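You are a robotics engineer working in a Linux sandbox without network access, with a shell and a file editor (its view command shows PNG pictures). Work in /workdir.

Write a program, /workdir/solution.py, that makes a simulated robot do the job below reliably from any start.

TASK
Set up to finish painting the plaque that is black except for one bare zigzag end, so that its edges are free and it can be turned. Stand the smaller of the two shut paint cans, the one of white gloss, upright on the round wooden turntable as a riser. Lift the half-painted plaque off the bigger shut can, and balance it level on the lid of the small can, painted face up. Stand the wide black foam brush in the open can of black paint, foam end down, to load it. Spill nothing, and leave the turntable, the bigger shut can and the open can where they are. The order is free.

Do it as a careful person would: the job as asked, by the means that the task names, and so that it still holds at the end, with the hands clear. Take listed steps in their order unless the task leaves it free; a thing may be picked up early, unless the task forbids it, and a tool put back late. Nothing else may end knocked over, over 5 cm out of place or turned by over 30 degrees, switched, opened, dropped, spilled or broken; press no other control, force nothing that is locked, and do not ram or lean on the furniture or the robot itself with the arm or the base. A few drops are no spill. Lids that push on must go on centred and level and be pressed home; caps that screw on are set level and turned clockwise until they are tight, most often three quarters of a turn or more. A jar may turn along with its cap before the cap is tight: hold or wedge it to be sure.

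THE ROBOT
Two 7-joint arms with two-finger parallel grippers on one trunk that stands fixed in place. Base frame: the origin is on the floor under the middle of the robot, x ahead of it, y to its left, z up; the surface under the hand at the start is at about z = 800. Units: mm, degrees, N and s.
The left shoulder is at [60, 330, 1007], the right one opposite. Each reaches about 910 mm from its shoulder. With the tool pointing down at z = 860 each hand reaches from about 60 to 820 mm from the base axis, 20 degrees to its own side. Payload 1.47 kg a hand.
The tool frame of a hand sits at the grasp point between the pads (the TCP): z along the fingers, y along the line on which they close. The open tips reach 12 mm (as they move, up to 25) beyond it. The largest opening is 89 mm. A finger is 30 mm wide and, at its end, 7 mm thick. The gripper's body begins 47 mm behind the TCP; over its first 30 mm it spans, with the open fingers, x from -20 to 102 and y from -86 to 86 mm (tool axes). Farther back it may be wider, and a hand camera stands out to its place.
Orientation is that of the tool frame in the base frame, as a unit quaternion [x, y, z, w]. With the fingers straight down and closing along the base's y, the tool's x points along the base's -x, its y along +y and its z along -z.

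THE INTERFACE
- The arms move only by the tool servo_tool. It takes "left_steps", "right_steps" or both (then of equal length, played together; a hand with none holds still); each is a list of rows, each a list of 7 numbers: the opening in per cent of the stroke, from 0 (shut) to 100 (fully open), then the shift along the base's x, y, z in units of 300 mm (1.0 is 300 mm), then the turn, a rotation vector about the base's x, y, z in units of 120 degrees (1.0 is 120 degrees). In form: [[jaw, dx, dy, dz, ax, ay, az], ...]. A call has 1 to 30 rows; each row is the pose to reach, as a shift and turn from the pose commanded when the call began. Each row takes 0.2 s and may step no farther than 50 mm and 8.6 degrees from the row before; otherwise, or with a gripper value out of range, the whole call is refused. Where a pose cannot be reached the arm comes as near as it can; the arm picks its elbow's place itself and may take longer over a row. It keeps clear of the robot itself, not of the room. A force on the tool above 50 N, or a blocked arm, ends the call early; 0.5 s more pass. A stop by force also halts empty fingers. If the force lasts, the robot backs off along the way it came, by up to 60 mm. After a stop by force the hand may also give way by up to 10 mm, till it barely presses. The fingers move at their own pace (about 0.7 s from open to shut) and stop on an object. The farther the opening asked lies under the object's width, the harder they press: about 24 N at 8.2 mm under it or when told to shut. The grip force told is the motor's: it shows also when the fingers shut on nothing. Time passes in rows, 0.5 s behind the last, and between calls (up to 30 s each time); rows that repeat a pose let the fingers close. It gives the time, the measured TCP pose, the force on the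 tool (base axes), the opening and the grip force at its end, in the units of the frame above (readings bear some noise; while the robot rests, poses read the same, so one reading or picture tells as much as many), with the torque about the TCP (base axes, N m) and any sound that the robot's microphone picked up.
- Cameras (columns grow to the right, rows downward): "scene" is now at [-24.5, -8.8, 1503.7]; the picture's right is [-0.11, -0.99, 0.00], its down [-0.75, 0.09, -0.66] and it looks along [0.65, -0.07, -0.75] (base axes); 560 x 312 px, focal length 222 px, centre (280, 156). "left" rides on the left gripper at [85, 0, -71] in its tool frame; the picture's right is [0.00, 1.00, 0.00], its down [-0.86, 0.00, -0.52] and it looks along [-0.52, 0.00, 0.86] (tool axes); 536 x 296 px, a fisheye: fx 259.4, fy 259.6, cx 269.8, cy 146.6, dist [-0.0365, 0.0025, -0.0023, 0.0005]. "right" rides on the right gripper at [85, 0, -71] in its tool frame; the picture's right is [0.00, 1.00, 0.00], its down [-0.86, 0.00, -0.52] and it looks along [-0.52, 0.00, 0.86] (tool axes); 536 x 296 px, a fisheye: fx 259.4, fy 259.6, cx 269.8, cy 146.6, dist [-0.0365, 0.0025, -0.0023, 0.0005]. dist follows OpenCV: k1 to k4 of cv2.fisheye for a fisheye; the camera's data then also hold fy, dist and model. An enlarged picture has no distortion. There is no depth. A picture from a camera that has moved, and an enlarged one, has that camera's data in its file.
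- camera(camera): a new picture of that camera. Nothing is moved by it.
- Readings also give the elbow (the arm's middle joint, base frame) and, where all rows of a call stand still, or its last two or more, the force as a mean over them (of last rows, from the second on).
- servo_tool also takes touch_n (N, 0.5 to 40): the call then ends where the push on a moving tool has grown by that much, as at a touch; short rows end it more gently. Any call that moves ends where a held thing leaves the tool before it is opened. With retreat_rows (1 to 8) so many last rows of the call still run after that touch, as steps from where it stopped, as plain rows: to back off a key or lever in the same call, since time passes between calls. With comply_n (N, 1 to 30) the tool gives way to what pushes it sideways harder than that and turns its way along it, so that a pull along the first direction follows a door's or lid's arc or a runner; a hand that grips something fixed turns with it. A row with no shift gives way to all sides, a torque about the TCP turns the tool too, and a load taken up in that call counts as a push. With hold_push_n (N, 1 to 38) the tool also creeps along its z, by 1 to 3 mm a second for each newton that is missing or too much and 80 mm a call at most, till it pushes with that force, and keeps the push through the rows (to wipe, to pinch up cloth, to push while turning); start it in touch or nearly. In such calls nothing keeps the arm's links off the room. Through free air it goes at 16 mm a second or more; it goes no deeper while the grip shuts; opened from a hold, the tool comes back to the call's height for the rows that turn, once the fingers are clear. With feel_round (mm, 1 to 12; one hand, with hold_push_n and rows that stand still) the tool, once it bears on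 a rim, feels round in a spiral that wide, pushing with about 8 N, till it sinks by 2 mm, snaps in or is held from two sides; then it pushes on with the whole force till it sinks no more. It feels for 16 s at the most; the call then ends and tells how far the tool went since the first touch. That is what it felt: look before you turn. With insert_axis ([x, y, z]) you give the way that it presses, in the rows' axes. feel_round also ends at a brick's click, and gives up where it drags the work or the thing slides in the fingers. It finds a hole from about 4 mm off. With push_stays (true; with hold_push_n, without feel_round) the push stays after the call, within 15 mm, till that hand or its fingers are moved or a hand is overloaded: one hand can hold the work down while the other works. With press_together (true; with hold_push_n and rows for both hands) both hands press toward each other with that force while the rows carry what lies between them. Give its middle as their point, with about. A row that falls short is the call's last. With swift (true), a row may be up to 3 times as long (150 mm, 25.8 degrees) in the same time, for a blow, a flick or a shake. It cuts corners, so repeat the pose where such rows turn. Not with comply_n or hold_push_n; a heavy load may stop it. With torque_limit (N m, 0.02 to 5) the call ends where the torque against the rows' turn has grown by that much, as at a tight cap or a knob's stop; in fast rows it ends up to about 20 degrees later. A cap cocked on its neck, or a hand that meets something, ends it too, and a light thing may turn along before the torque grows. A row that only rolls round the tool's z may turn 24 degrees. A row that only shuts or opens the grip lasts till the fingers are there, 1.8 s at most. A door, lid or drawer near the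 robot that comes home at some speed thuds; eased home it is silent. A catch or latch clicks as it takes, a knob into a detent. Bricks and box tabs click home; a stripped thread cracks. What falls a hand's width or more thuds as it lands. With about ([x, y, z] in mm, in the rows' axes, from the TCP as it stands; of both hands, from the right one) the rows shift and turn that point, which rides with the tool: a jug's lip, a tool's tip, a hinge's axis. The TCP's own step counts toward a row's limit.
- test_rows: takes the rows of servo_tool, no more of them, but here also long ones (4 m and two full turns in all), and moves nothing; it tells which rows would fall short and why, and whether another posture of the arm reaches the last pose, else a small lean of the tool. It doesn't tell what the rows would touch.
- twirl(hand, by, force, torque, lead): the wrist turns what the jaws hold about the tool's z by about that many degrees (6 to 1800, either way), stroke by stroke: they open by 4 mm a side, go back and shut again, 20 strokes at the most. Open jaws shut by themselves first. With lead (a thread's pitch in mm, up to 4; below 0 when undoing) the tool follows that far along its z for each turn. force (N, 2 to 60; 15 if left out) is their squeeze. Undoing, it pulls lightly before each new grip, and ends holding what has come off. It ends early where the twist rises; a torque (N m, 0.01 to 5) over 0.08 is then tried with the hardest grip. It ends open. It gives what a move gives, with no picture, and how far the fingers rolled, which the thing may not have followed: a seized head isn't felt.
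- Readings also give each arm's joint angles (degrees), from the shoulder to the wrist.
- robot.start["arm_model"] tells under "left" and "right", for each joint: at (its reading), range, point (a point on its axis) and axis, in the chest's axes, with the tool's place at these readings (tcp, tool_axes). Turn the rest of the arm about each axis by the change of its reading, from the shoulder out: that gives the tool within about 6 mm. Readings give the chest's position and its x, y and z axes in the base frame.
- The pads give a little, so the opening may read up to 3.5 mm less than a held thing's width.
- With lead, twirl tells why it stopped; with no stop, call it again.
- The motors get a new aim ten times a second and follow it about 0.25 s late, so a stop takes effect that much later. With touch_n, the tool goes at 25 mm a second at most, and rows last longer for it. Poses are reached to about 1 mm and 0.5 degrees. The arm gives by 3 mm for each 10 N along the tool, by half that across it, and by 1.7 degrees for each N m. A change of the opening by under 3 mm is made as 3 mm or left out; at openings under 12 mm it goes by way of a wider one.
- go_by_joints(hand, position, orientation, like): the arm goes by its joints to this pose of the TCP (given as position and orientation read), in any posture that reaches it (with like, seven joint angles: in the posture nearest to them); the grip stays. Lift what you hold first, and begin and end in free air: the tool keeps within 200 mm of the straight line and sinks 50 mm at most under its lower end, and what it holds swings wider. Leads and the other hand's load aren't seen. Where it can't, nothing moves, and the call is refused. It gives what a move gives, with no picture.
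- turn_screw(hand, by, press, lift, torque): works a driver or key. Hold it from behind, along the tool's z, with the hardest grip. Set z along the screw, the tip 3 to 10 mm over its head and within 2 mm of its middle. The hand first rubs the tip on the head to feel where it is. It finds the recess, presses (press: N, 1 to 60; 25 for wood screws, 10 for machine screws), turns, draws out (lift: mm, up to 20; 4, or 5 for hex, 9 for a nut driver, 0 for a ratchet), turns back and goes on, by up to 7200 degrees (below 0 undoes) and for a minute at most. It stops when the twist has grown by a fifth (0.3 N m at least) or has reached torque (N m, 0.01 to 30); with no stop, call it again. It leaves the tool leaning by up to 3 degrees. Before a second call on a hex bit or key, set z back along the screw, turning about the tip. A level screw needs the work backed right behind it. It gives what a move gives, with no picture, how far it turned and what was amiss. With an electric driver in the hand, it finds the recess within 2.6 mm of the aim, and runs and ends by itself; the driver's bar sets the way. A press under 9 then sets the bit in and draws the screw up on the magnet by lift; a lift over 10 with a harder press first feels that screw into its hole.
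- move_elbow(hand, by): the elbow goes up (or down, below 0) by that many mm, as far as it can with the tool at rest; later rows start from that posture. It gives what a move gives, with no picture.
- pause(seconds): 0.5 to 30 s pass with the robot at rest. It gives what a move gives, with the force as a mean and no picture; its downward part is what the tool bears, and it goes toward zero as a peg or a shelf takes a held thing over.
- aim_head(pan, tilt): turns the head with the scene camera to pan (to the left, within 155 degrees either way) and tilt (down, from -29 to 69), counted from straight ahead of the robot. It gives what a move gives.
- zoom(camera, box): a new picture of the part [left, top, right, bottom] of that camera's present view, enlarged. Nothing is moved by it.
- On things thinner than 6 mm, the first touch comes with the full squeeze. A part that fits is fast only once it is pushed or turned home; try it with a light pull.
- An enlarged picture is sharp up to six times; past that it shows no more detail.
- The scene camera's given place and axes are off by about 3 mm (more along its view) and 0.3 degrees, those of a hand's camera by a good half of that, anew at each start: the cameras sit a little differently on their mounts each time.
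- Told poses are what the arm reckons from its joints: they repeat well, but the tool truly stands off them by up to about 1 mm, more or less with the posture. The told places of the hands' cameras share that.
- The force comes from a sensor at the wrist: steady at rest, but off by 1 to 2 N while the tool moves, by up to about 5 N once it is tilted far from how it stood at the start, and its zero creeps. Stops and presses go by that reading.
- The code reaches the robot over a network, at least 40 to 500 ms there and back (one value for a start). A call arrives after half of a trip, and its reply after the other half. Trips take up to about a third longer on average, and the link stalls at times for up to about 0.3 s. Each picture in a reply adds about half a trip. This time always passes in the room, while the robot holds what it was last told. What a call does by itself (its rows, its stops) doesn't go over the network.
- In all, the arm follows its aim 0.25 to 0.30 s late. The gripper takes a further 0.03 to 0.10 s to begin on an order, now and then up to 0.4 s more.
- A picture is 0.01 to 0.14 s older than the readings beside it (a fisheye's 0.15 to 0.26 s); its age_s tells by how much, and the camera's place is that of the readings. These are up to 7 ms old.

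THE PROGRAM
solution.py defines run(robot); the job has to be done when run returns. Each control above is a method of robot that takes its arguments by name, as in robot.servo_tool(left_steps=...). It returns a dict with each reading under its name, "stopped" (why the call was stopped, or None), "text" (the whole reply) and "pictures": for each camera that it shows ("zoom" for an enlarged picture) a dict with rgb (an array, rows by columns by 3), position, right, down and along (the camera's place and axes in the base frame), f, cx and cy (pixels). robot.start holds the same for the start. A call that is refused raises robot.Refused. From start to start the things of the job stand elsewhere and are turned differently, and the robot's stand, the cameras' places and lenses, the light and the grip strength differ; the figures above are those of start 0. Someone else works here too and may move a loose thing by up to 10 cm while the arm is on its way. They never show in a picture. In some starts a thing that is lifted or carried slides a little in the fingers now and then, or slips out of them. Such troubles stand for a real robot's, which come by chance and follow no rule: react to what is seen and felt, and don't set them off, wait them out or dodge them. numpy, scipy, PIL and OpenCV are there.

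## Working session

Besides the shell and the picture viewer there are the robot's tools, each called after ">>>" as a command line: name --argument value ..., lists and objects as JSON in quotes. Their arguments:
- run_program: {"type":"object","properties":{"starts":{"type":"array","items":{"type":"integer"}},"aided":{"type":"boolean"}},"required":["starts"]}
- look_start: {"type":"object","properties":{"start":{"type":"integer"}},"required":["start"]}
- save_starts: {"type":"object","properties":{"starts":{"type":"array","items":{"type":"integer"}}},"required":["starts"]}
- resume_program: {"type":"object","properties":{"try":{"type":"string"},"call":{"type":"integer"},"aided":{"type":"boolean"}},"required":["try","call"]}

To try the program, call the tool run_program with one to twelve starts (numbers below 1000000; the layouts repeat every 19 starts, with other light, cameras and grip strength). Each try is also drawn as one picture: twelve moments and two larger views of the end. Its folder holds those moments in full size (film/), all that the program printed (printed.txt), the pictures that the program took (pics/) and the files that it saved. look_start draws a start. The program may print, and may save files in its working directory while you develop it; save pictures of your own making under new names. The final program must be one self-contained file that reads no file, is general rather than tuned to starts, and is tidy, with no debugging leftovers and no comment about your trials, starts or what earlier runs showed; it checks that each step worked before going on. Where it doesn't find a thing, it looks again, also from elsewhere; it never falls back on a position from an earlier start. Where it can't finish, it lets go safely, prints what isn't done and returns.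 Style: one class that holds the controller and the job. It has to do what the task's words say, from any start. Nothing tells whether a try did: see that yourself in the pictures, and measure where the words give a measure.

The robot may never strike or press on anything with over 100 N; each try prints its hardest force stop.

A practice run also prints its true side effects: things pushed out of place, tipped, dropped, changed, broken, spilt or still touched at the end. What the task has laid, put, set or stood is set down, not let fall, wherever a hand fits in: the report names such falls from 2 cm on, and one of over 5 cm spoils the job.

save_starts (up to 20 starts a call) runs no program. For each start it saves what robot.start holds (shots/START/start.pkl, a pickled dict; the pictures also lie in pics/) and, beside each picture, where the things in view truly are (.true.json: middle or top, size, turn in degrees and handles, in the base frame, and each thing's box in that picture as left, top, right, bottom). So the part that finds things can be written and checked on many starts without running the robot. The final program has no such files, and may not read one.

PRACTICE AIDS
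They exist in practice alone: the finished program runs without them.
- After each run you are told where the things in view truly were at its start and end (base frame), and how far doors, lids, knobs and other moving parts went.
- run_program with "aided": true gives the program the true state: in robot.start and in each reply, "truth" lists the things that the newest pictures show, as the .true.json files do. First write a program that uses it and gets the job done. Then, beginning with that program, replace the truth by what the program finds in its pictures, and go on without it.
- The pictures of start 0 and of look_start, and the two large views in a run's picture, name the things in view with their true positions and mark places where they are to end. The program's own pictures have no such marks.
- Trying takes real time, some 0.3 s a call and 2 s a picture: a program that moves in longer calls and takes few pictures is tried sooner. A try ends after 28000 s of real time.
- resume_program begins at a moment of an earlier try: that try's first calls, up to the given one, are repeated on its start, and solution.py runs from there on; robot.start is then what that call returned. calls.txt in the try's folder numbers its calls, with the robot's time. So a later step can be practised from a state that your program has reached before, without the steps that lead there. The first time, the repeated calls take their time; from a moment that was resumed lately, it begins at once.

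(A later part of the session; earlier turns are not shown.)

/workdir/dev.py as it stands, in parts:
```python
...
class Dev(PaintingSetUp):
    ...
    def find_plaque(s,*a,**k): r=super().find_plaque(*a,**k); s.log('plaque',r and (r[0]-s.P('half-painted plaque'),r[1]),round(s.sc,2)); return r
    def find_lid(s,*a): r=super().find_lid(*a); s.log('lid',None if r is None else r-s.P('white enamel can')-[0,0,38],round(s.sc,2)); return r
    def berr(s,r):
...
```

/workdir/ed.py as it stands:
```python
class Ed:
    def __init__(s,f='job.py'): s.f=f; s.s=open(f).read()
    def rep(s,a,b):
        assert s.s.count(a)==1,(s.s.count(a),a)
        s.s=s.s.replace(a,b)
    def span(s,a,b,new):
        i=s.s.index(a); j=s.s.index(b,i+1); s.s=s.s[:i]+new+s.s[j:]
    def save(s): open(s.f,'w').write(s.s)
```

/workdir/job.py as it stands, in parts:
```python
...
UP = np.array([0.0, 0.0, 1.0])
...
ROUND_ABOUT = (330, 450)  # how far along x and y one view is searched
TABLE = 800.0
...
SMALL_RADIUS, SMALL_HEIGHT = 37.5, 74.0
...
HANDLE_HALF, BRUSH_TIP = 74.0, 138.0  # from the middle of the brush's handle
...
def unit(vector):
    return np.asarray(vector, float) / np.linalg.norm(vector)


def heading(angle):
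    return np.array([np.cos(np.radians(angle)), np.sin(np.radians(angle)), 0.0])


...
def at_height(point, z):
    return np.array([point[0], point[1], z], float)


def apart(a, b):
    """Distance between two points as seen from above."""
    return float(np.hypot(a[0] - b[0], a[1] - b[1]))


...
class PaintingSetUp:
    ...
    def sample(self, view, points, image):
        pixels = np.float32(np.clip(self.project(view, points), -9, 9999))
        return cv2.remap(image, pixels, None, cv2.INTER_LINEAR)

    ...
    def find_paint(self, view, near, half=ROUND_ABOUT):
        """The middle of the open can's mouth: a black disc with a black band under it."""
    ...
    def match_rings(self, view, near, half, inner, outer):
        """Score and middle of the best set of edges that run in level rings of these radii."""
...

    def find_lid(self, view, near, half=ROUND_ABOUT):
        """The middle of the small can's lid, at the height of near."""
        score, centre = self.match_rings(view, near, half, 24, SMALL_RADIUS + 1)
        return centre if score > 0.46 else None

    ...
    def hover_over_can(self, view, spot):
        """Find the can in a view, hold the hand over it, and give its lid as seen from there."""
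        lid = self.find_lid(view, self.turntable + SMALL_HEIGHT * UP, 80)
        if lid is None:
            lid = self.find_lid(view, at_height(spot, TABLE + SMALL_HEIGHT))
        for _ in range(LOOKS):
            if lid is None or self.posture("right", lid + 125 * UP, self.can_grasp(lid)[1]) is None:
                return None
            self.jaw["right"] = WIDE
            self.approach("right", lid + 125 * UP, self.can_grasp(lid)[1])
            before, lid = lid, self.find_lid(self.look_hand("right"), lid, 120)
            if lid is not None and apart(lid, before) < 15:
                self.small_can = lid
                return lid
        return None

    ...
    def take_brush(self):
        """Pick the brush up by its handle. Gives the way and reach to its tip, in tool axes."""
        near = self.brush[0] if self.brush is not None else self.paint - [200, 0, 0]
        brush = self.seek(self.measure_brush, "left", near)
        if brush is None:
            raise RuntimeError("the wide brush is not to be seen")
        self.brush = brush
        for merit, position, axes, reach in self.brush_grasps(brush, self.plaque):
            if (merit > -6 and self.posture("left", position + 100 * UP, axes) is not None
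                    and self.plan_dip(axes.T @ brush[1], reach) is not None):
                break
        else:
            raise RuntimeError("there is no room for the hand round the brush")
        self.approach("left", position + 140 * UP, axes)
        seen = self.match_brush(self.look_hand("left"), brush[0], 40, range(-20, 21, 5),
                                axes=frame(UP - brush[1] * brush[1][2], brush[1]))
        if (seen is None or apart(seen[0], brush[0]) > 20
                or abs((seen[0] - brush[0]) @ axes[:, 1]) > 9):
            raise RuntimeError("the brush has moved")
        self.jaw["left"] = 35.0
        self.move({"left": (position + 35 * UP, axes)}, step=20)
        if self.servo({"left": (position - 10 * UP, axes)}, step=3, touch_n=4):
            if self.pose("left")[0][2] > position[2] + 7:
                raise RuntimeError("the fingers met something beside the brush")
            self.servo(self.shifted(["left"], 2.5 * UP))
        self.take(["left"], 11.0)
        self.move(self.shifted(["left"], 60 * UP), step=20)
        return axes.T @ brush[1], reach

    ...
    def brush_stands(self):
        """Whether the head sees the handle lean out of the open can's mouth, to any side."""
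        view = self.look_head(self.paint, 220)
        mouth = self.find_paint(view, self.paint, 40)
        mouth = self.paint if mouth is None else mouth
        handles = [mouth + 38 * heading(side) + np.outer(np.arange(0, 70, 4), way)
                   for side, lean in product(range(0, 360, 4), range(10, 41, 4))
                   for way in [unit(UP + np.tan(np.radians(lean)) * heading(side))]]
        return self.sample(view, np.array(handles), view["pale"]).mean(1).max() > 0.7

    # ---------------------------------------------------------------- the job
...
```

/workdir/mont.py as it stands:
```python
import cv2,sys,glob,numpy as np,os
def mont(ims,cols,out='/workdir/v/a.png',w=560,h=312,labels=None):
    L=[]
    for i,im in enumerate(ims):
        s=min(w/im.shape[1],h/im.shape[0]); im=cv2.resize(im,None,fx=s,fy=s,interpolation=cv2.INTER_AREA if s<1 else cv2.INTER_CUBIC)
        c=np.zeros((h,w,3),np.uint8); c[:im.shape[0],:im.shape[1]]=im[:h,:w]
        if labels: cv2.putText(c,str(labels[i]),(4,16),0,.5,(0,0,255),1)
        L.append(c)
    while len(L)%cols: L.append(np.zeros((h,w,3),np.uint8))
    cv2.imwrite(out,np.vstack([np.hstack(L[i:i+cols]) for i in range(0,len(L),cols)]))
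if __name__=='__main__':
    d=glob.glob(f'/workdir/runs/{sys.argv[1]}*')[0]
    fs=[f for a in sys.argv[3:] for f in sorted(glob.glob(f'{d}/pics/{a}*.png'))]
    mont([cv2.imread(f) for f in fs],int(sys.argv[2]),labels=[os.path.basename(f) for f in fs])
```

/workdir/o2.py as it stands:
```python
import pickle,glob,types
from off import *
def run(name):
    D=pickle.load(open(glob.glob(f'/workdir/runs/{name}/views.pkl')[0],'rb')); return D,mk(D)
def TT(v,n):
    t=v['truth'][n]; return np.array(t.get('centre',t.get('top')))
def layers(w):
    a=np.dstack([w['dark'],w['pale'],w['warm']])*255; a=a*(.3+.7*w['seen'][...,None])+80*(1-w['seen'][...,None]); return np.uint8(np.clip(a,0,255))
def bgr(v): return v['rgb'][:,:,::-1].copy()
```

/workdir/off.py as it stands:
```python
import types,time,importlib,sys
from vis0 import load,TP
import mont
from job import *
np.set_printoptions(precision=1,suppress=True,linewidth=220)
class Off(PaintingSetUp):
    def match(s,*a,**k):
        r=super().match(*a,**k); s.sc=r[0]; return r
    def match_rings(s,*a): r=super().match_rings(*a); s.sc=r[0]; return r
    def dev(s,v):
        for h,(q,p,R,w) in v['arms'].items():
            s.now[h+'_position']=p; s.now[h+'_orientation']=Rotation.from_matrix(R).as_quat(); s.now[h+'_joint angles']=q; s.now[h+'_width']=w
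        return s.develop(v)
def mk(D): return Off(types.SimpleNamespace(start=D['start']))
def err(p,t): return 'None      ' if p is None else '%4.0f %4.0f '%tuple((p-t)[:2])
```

View /workdir/v/a.png

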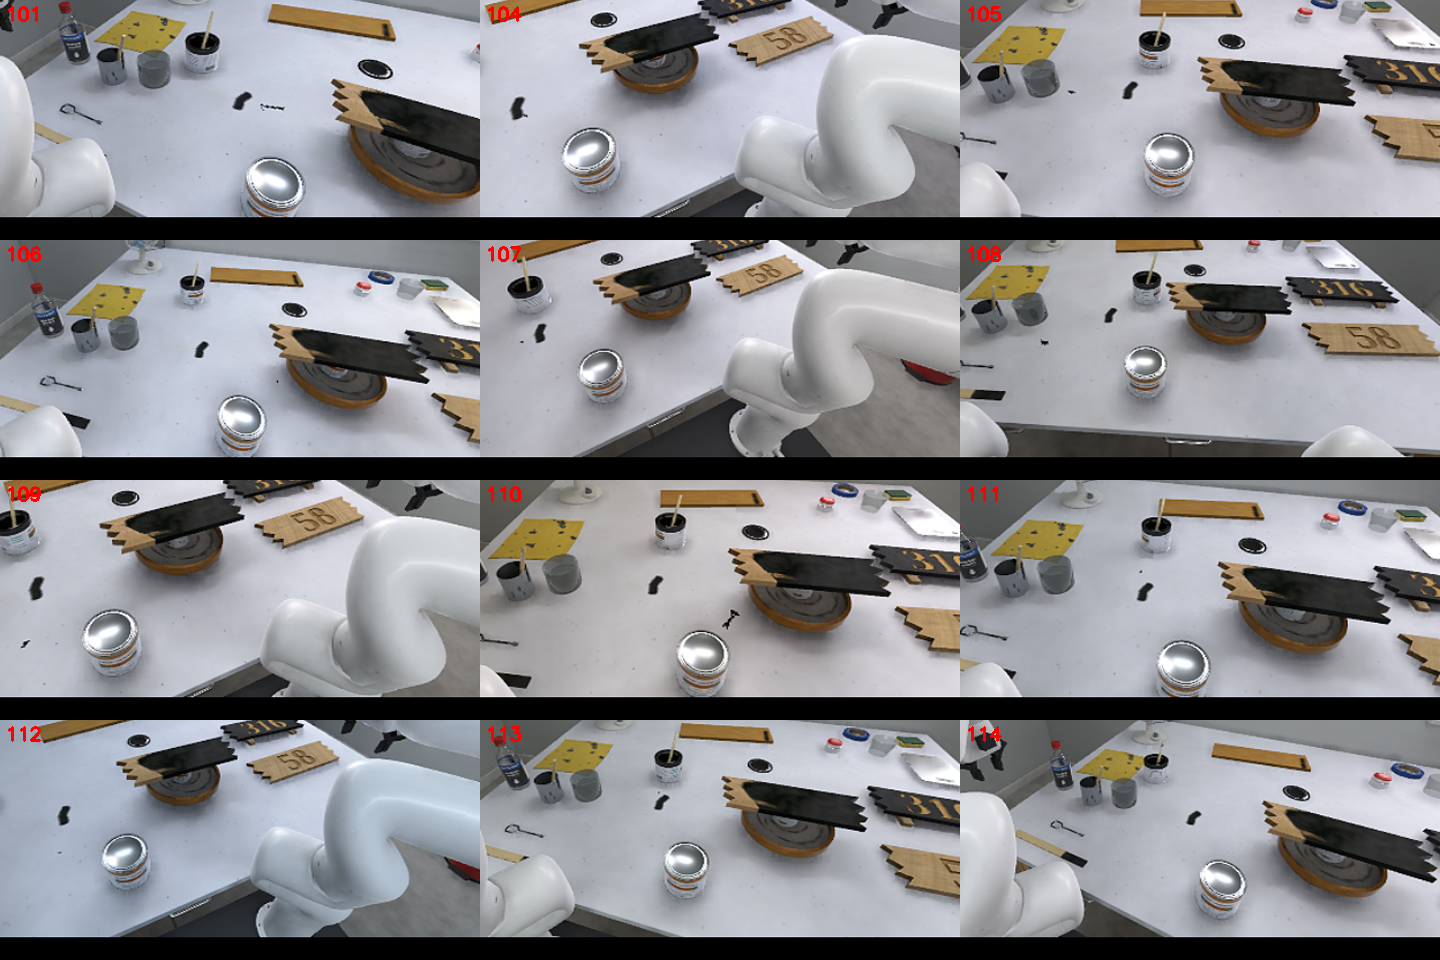

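```bash
cd /workdir && cat > t12.py <<'E'
from o2 import *
from multiprocessing import Pool
import collections
def one(f):
    name=f.split('/')[1]; D,b=run(name); out=[]
    for v in D['V']:
        if 'white enamel can' not in v['truth'] or 'turntable' not in v['truth']: continue
        can=TT(v,'white enamel can')+[0,0,38]; tt=TT(v,'turntable'); by=v['by']; cam='hand' if 'dist' in v else 'head'
        if not ('hover_over_can' in by or 'can_stands' in by or 'stand_can' in by or ('looks' in by and v['n']>30 and v['arms']['left'][1][2]>1100 and apart(v['arms']['left'][1],[286,652])<5) or v is D['V'][0]): continue
        if 'see_plaque' in by: continue
        w=b.dev(v); close='hover_over_can' in by and 'looks' not in by
        if apart(can,tt)>150 and not close:
            b.find_lid(w,tt+74*UP,80); out.append((cam+' empty mat',b.sc,name,v['n']))
        near=can if can[2]>900 or close else at_height([330,-330],874)
        sc,c=b.match_rings(w,near,120 if can[2]>900 or close else ROUND_ABOUT,24,38.5)
        out.append((cam+(' close' if close else ' on mat' if can[2]>900 else ' table')+(' true' if apart(c,can)<20 else ' FALSE'),sc,name,v['n'],c.round()))
    return out
with Pool(8) as p: R=sum(p.map(one,sorted(glob.glob('runs/01[3456]*/views.pkl'))),[])
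for k in sorted({r[0] for r in R}):
    a=sorted([r for r in R if r[0]==k],key=lambda r:r[1]); print(k,len(a),np.round(100*np.percentile([r[1] for r in a],[0,10,50,90,100])), a[0][2:] if 'true' in k else a[-1][2:])
E
time python t12.py
```

```text
hand close true 43 [60. 69. 74. 75. 77.] ('013_start9', 46, array([ 309., -219.,  874.]))
hand empty mat 57 [17. 31. 37. 38. 39.] ('015_start35', 464)
hand table FALSE 39 [32. 38. 40. 41. 42.] ('015_start35', 464, array([ 596., -231.,  874.]))
hand table true 18 [39. 51. 64. 68. 71.] ('016_start41', 86, array([ 344., -593.,  874.]))
head empty mat 159 [ 0.  5. 42. 43. 44.] ('016_start44', 158)
head on mat FALSE 45 [ 9. 16. 20. 32. 36.] ('015_start31', 105, array([ 753., -183.,  931.]))
head on mat true 42 [ 0.  0. 75. 77. 78.] ('015_start24', 536, array([ 587., -240.,  931.]))
head table FALSE 109 [ 7. 16. 39. 41. 42.] ('013_start9', 37, array([ 577., -270.,  874.]))
head table true 50 [40. 49. 65. 71. 72.] ('015_start23', 9, array([ 258., -468.,  874.]))
real	0m19.499s
user	0m32.861s
sys	0m3.893s
```

```bash
cd /workdir && cat > t13.py <<'E'
from o2 import *
from multiprocessing import Pool
def one(f):
    name=f.split('/')[1]; D,b=run(name); out=[]
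    for v in D['V']:
        if v['by'][-1]!='look_head' or v['by'][-2] not in ('load_brush','brush_stands'): continue
        view=b.dev(v); p=at_height(TT(v,'black enamel can'),909); mouth=b.find_paint(view,p,40); sc=b.sc
        handles = [mouth + 38 * heading(side) + np.outer(np.arange(0, 70, 4), way)
                   for side, lean in product(range(0, 360, 4), range(10, 41, 4))
                   for way in [unit(UP + np.tan(np.radians(lean)) * heading(side))]]
        s=b.sample(view, np.array(handles), view["pale"]).mean(1).max()
        br=TT(v,'wide foam brush'); out.append((bool(br[2]>890 and apart(br,p)<50),round(float(s),2),round(sc,2),name))
    return out
with Pool(8) as p: R=sum(p.map(one,sorted(glob.glob('runs/01[3456]*/views.pkl'))),[])
print(sorted(r for r in R if r[0])[:8]); print(sorted(r for r in R if not r[0])[-8:]); print(sorted(r[2] for r in R)[:8])
E
python t13.py; grep -A3 "measured along" runs/01[56]*/log.txt | grep "brush along" | awk '{print $7}' | sort -n | uniq -c;  grep "measured along" runs/01[56]*/log.txt | awk '{print $7}' | sort -n | uniq -c | tr '\n' ';'
```

```text
      1 -3
      2 -2
      5 -1
      8 -0
      7 0
      8 1
      2 2
      1 3
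      1 -5;      1 -4;      1 -3;      2 -2;      4 -1;      5 -0;      4 0;     14 1;      1 2;      1 3;multiprocessing.pool.RemoteTraceback: 
"""
Traceback (most recent call last):
  File "/workdir/t13.py", line 8, in one
    handles = [mouth + 38 * heading(side) + np.outer(np.arange(0, 70, 4), way)
               ~~~~~~^~~~~~~~~~~~~~~~~~~~
TypeError: unsupported operand type(s) for +: 'NoneType' and 'float'
"""

The above exception was the direct cause of the following exception:

Traceback (most recent call last):
  File "/workdir/t13.py", line 14, in <module>
    with Pool(8) as p: R=sum(p.map(one,sorted(glob.glob('runs/01[3456]*/views.pkl'))),[])
                             ~~~~~^^^^^^^^^^^^^^^^^^^^^^^^^^^^^^^^^^^^^^^^^^^^^^^^^^^
TypeError: unsupported operand type(s) for +: 'NoneType' and 'float'
```

```bash
cd /workdir && sed -i 's/sc=b.sc$/sc=b.sc; mouth=p if mouth is None else mouth/; s/print(sorted(r\[2\] for r in R)\[:8\])/print(sorted((r[2],r[0],r[3]) for r in R)[:8])/' t13.py && python t13.py
```

```text
[(True, 0.0, 0.23, '013_start9'), (True, 0.04, 0.12, '013_start17'), (True, 0.13, 0.34, '013_start8'), (True, 0.13, 0.53, '013_start14'), (True, 0.14, 0.47, '013_start11'), (True, 0.21, 0.15, '013_start17'), (True, 0.28, 0.36, '013_start14'), (True, 0.29, 0.6, '013_start8')]
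[(False, 0.57, 0.76, '015_start35'), (False, 0.57, 0.77, '015_start35'), (False, 0.58, 0.76, '015_start35'), (False, 0.58, 0.77, '015_start35'), (False, 0.58, 0.77, '015_start35'), (False, 0.58, 0.77, '015_start35'), (False, 0.58, 0.77, '015_start35'), (False, 0.6, 0.77, '015_start35')]
[(0.12, True, '013_start17'), (0.15, True, '013_start17'), (0.17, True, '013_start9'), (0.23, True, '013_start9'), (0.32, True, '013_start11'), (0.34, True, '013_start8'), (0.36, True, '013_start14'), (0.47, True, '013_start11')]
```

```bash
cd /workdir && sed -i 's/01\[3456\]/01[456]/; s/round(sc,2),name))/round(sc,2),name,v["n"]))/' t13.py && cat >> t13.py <<'E'
import mont
F={r[3]:r for r in sorted(r for r in R if not r[0])}; F=sorted(F.values())[-4:]; T=sorted(r for r in R if r[0]); T=[T[0],T[2]]; print(F,T)
ims=[]
for r in F[-2:]+T:
    D,b=run(r[3]); v=[v for v in D['V'] if v['n']==r[4]][0]; ims+= [bgr(v),layers(b.dev(v))]
mont.mont(ims,4,w=400,h=222)
E
python t13.py
```

```text
[(True, 0.92, 0.68, '014_start0', 140), (True, 0.93, 0.67, '016_start38', 74), (True, 0.93, 0.67, '016_start38', 136), (True, 0.93, 0.68, '014_start0', 76), (True, 0.99, 0.65, '014_start8', 152), (True, 1.0, 0.58, '015_start26', 74), (True, 1.0, 0.58, '015_start26', 170), (True, 1.0, 0.6, '016_start45', 77)]
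[(False, 0.57, 0.76, '015_start35', 856), (False, 0.57, 0.77, '015_start35', 460), (False, 0.58, 0.76, '015_start35', 351), (False, 0.58, 0.77, '015_start35', 242), (False, 0.58, 0.77, '015_start35', 632), (False, 0.58, 0.77, '015_start35', 744), (False, 0.58, 0.77, '015_start35', 968), (False, 0.6, 0.77, '015_start35', 133)]
[(0.58, True, '015_start26'), (0.58, True, '015_start26'), (0.6, True, '016_start45'), (0.6, True, '016_start45'), (0.61, True, '015_start32'), (0.61, True, '015_start32'), (0.62, True, '015_start31'), (0.62, True, '015_start31')]
[(False, 0.23, 0.73, '015_start24', 615), (False, 0.26, 0.73, '014_start14', 91), (False, 0.52, 0.76, '016_start35', 26), (False, 0.6, 0.77, '015_start35', 133)] [(True, 0.92, 0.68, '014_start0', 140), (True, 0.93, 0.67, '016_start38', 136)]
```

View /workdir/v/a.png

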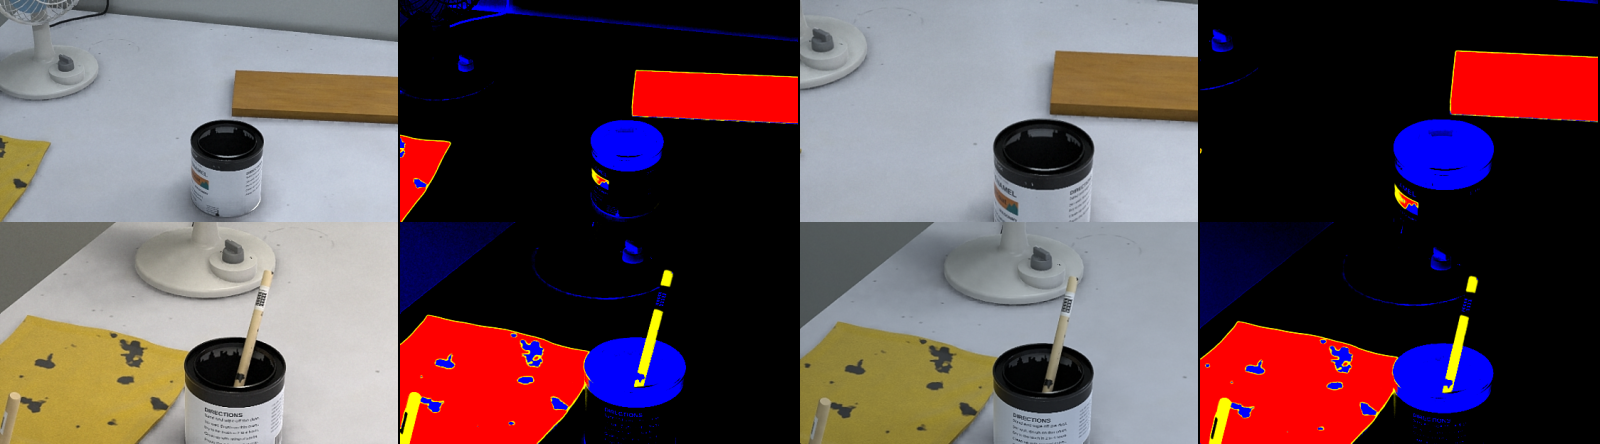

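```bash
cd /workdir && python - <<'E'
from ed import Ed
e=Ed()
e.rep('''        return self.sample(view, np.array(handles), view["pale"]).mean(1).max() > 0.7
''','''        wood = cv2.erode(view["pale"], np.ones((3, 3)))
        return self.sample(view, np.array(handles), wood).mean(1).max() > 0.6
''')
e.rep('def find_lid(self, view, near, half=ROUND_ABOUT):','def find_lid(self, view, near, half=ROUND_ABOUT, least=0.54):')
e.rep('return centre if score > 0.46 else None','return centre if score > least else None')
e.rep('lid = self.find_lid(view, at_height(spot, TABLE + SMALL_HEIGHT))','lid = self.find_lid(view, at_height(spot, TABLE + SMALL_HEIGHT), least=0.46)')
e.span('''        if (seen is None or apart(seen[0], brush[0]) > 20''','''        self.jaw["left"] = 35.0''','''        if seen is None or apart(seen[0], brush[0]) > 15 or seen[1] @ brush[1] < 0.99:
            raise RuntimeError("the brush has moved")
        aside = (seen[0] + (BRUSH_TIP - reach) * seen[1] - position) @ axes[:, 1]
        position = position + aside * axes[:, 1]
''')
e.save()
e=Ed('dev.py'); e.rep('def find_lid(s,*a): r=super().find_lid(*a)','def find_lid(s,*a,**k): r=super().find_lid(*a,**k)'); e.save()
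e=Ed('t13.py'); e.rep('view["pale"]','cv2.erode(view["pale"], np.ones((3, 3)))'); e.save()
E
python t13.py | cut -c1-300; grep -n "def take_brush" -A34 job.py
```

```text
[(True, 0.83, 0.67, '016_start38', 136), (True, 0.84, 0.67, '016_start38', 74), (True, 0.85, 0.68, '014_start0', 76), (True, 0.86, 0.68, '014_start0', 140), (True, 0.96, 0.65, '014_start8', 152), (True, 0.97, 0.65, '014_start8', 86), (True, 1.0, 0.58, '015_start26', 74), (True, 1.0, 0.58, '015_start
[(False, 0.01, 0.76, '015_start35', 244), (False, 0.01, 0.76, '015_start35', 746), (False, 0.01, 0.77, '015_start35', 242), (False, 0.01, 0.77, '015_start35', 460), (False, 0.01, 0.77, '015_start35', 632), (False, 0.01, 0.77, '015_start35', 744), (False, 0.02, 0.75, '015_start24', 446), (False, 0.03
[(0.58, True, '015_start26'), (0.58, True, '015_start26'), (0.6, True, '016_start45'), (0.6, True, '016_start45'), (0.61, True, '015_start32'), (0.61, True, '015_start32'), (0.62, True, '015_start31'), (0.62, True, '015_start31')]
[(False, 0.01, 0.73, '014_start14', 143), (False, 0.01, 0.77, '015_start35', 744), (False, 0.02, 0.75, '015_start24', 446), (False, 0.03, 0.76, '014_start17', 86)] [(True, 0.83, 0.67, '016_start38', 136), (True, 0.85, 0.68, '014_start0', 76)]
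857:    def take_brush(self):
858-        """Pick the brush up by its handle. Gives the way and reach to its tip, in tool axes."""
859-        near = self.brush[0] if self.brush is not None else self.paint - [200, 0, 0]
860-        brush = self.seek(self.measure_brush, "left", near)
861-        if brush is None:
862-            raise RuntimeError("the wide brush is not to be seen")
863-        self.brush = brush
864-        for merit, position, axes, reach in self.brush_grasps(brush, self.plaque):
865-            if (merit > -6 and self.posture("left", position + 100 * UP, axes) is not None
866-                    and self.plan_dip(axes.T @ brush[1], reach) is not None):
867-                break
868-        else:
869-            raise RuntimeError("there is no room for the hand round the brush")
870-        self.approach("left", position + 140 * UP, axes)
871-        seen = self.match_brush(self.look_hand("left"), brush[0], 40, range(-20, 21, 5),
872-                                axes=frame(UP - brush[1] * brush[1][2], brush[1]))
873-        if seen is None or apart(seen[0], brush[0]) > 15 or seen[1] @ brush[1] < 0.99:
874-            raise RuntimeError("the brush has moved")
875-        aside = (seen[0] + (BRUSH_TIP - reach) * seen[1] - position) @ axes[:, 1]
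876-        position = position + aside * axes[:, 1]
877-        self.jaw["left"] = 35.0
878-        self.move({"left": (position + 35 * UP, axes)}, step=20)
879-        if self.servo({"left": (position - 10 * UP, axes)}, step=3, touch_n=4):
880-            if self.pose("left")[0][2] > position[2] + 7:
881-                raise RuntimeError("the fingers met something beside the brush")
882-            self.servo(self.shifted(["left"], 2.5 * UP))
883-        self.take(["left"], 11.0)
884-        self.move(self.shifted(["left"], 60 * UP), step=20)
885-        return axes.T @ brush[1], reach
886-
887-    def watch_dip(self):
888-        """Bring the right hand's camera to see the hanging brush and the open can from aside."""
889-        target, side = self.paint + 100 * UP, bearing(self.pose("left")[1][:, 1])
890-        for back in (15, 30, 45, 60):
891-            pose = self.viewpoint("right", target, 380 * heading(side - back) + 250 * UP)
```

```bash
cd /workdir && sed -i 's/apart(seen\[0\], brush\[0\]) > 15 or/apart(seen[0], brush[0]) > 20 or/' job.py && cp job.py solution.py && python -c "
import random; random.seed(5)
print([19*random.randrange(100,50000)+l for l in (0,1,2,3,4,5,7,8,6,15,9,17)])"
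```

```text
[777518, 319961, 925549, 448327, 861635, 923196, 813796, 661892, 38006, 581700, 312008, 810006]
```

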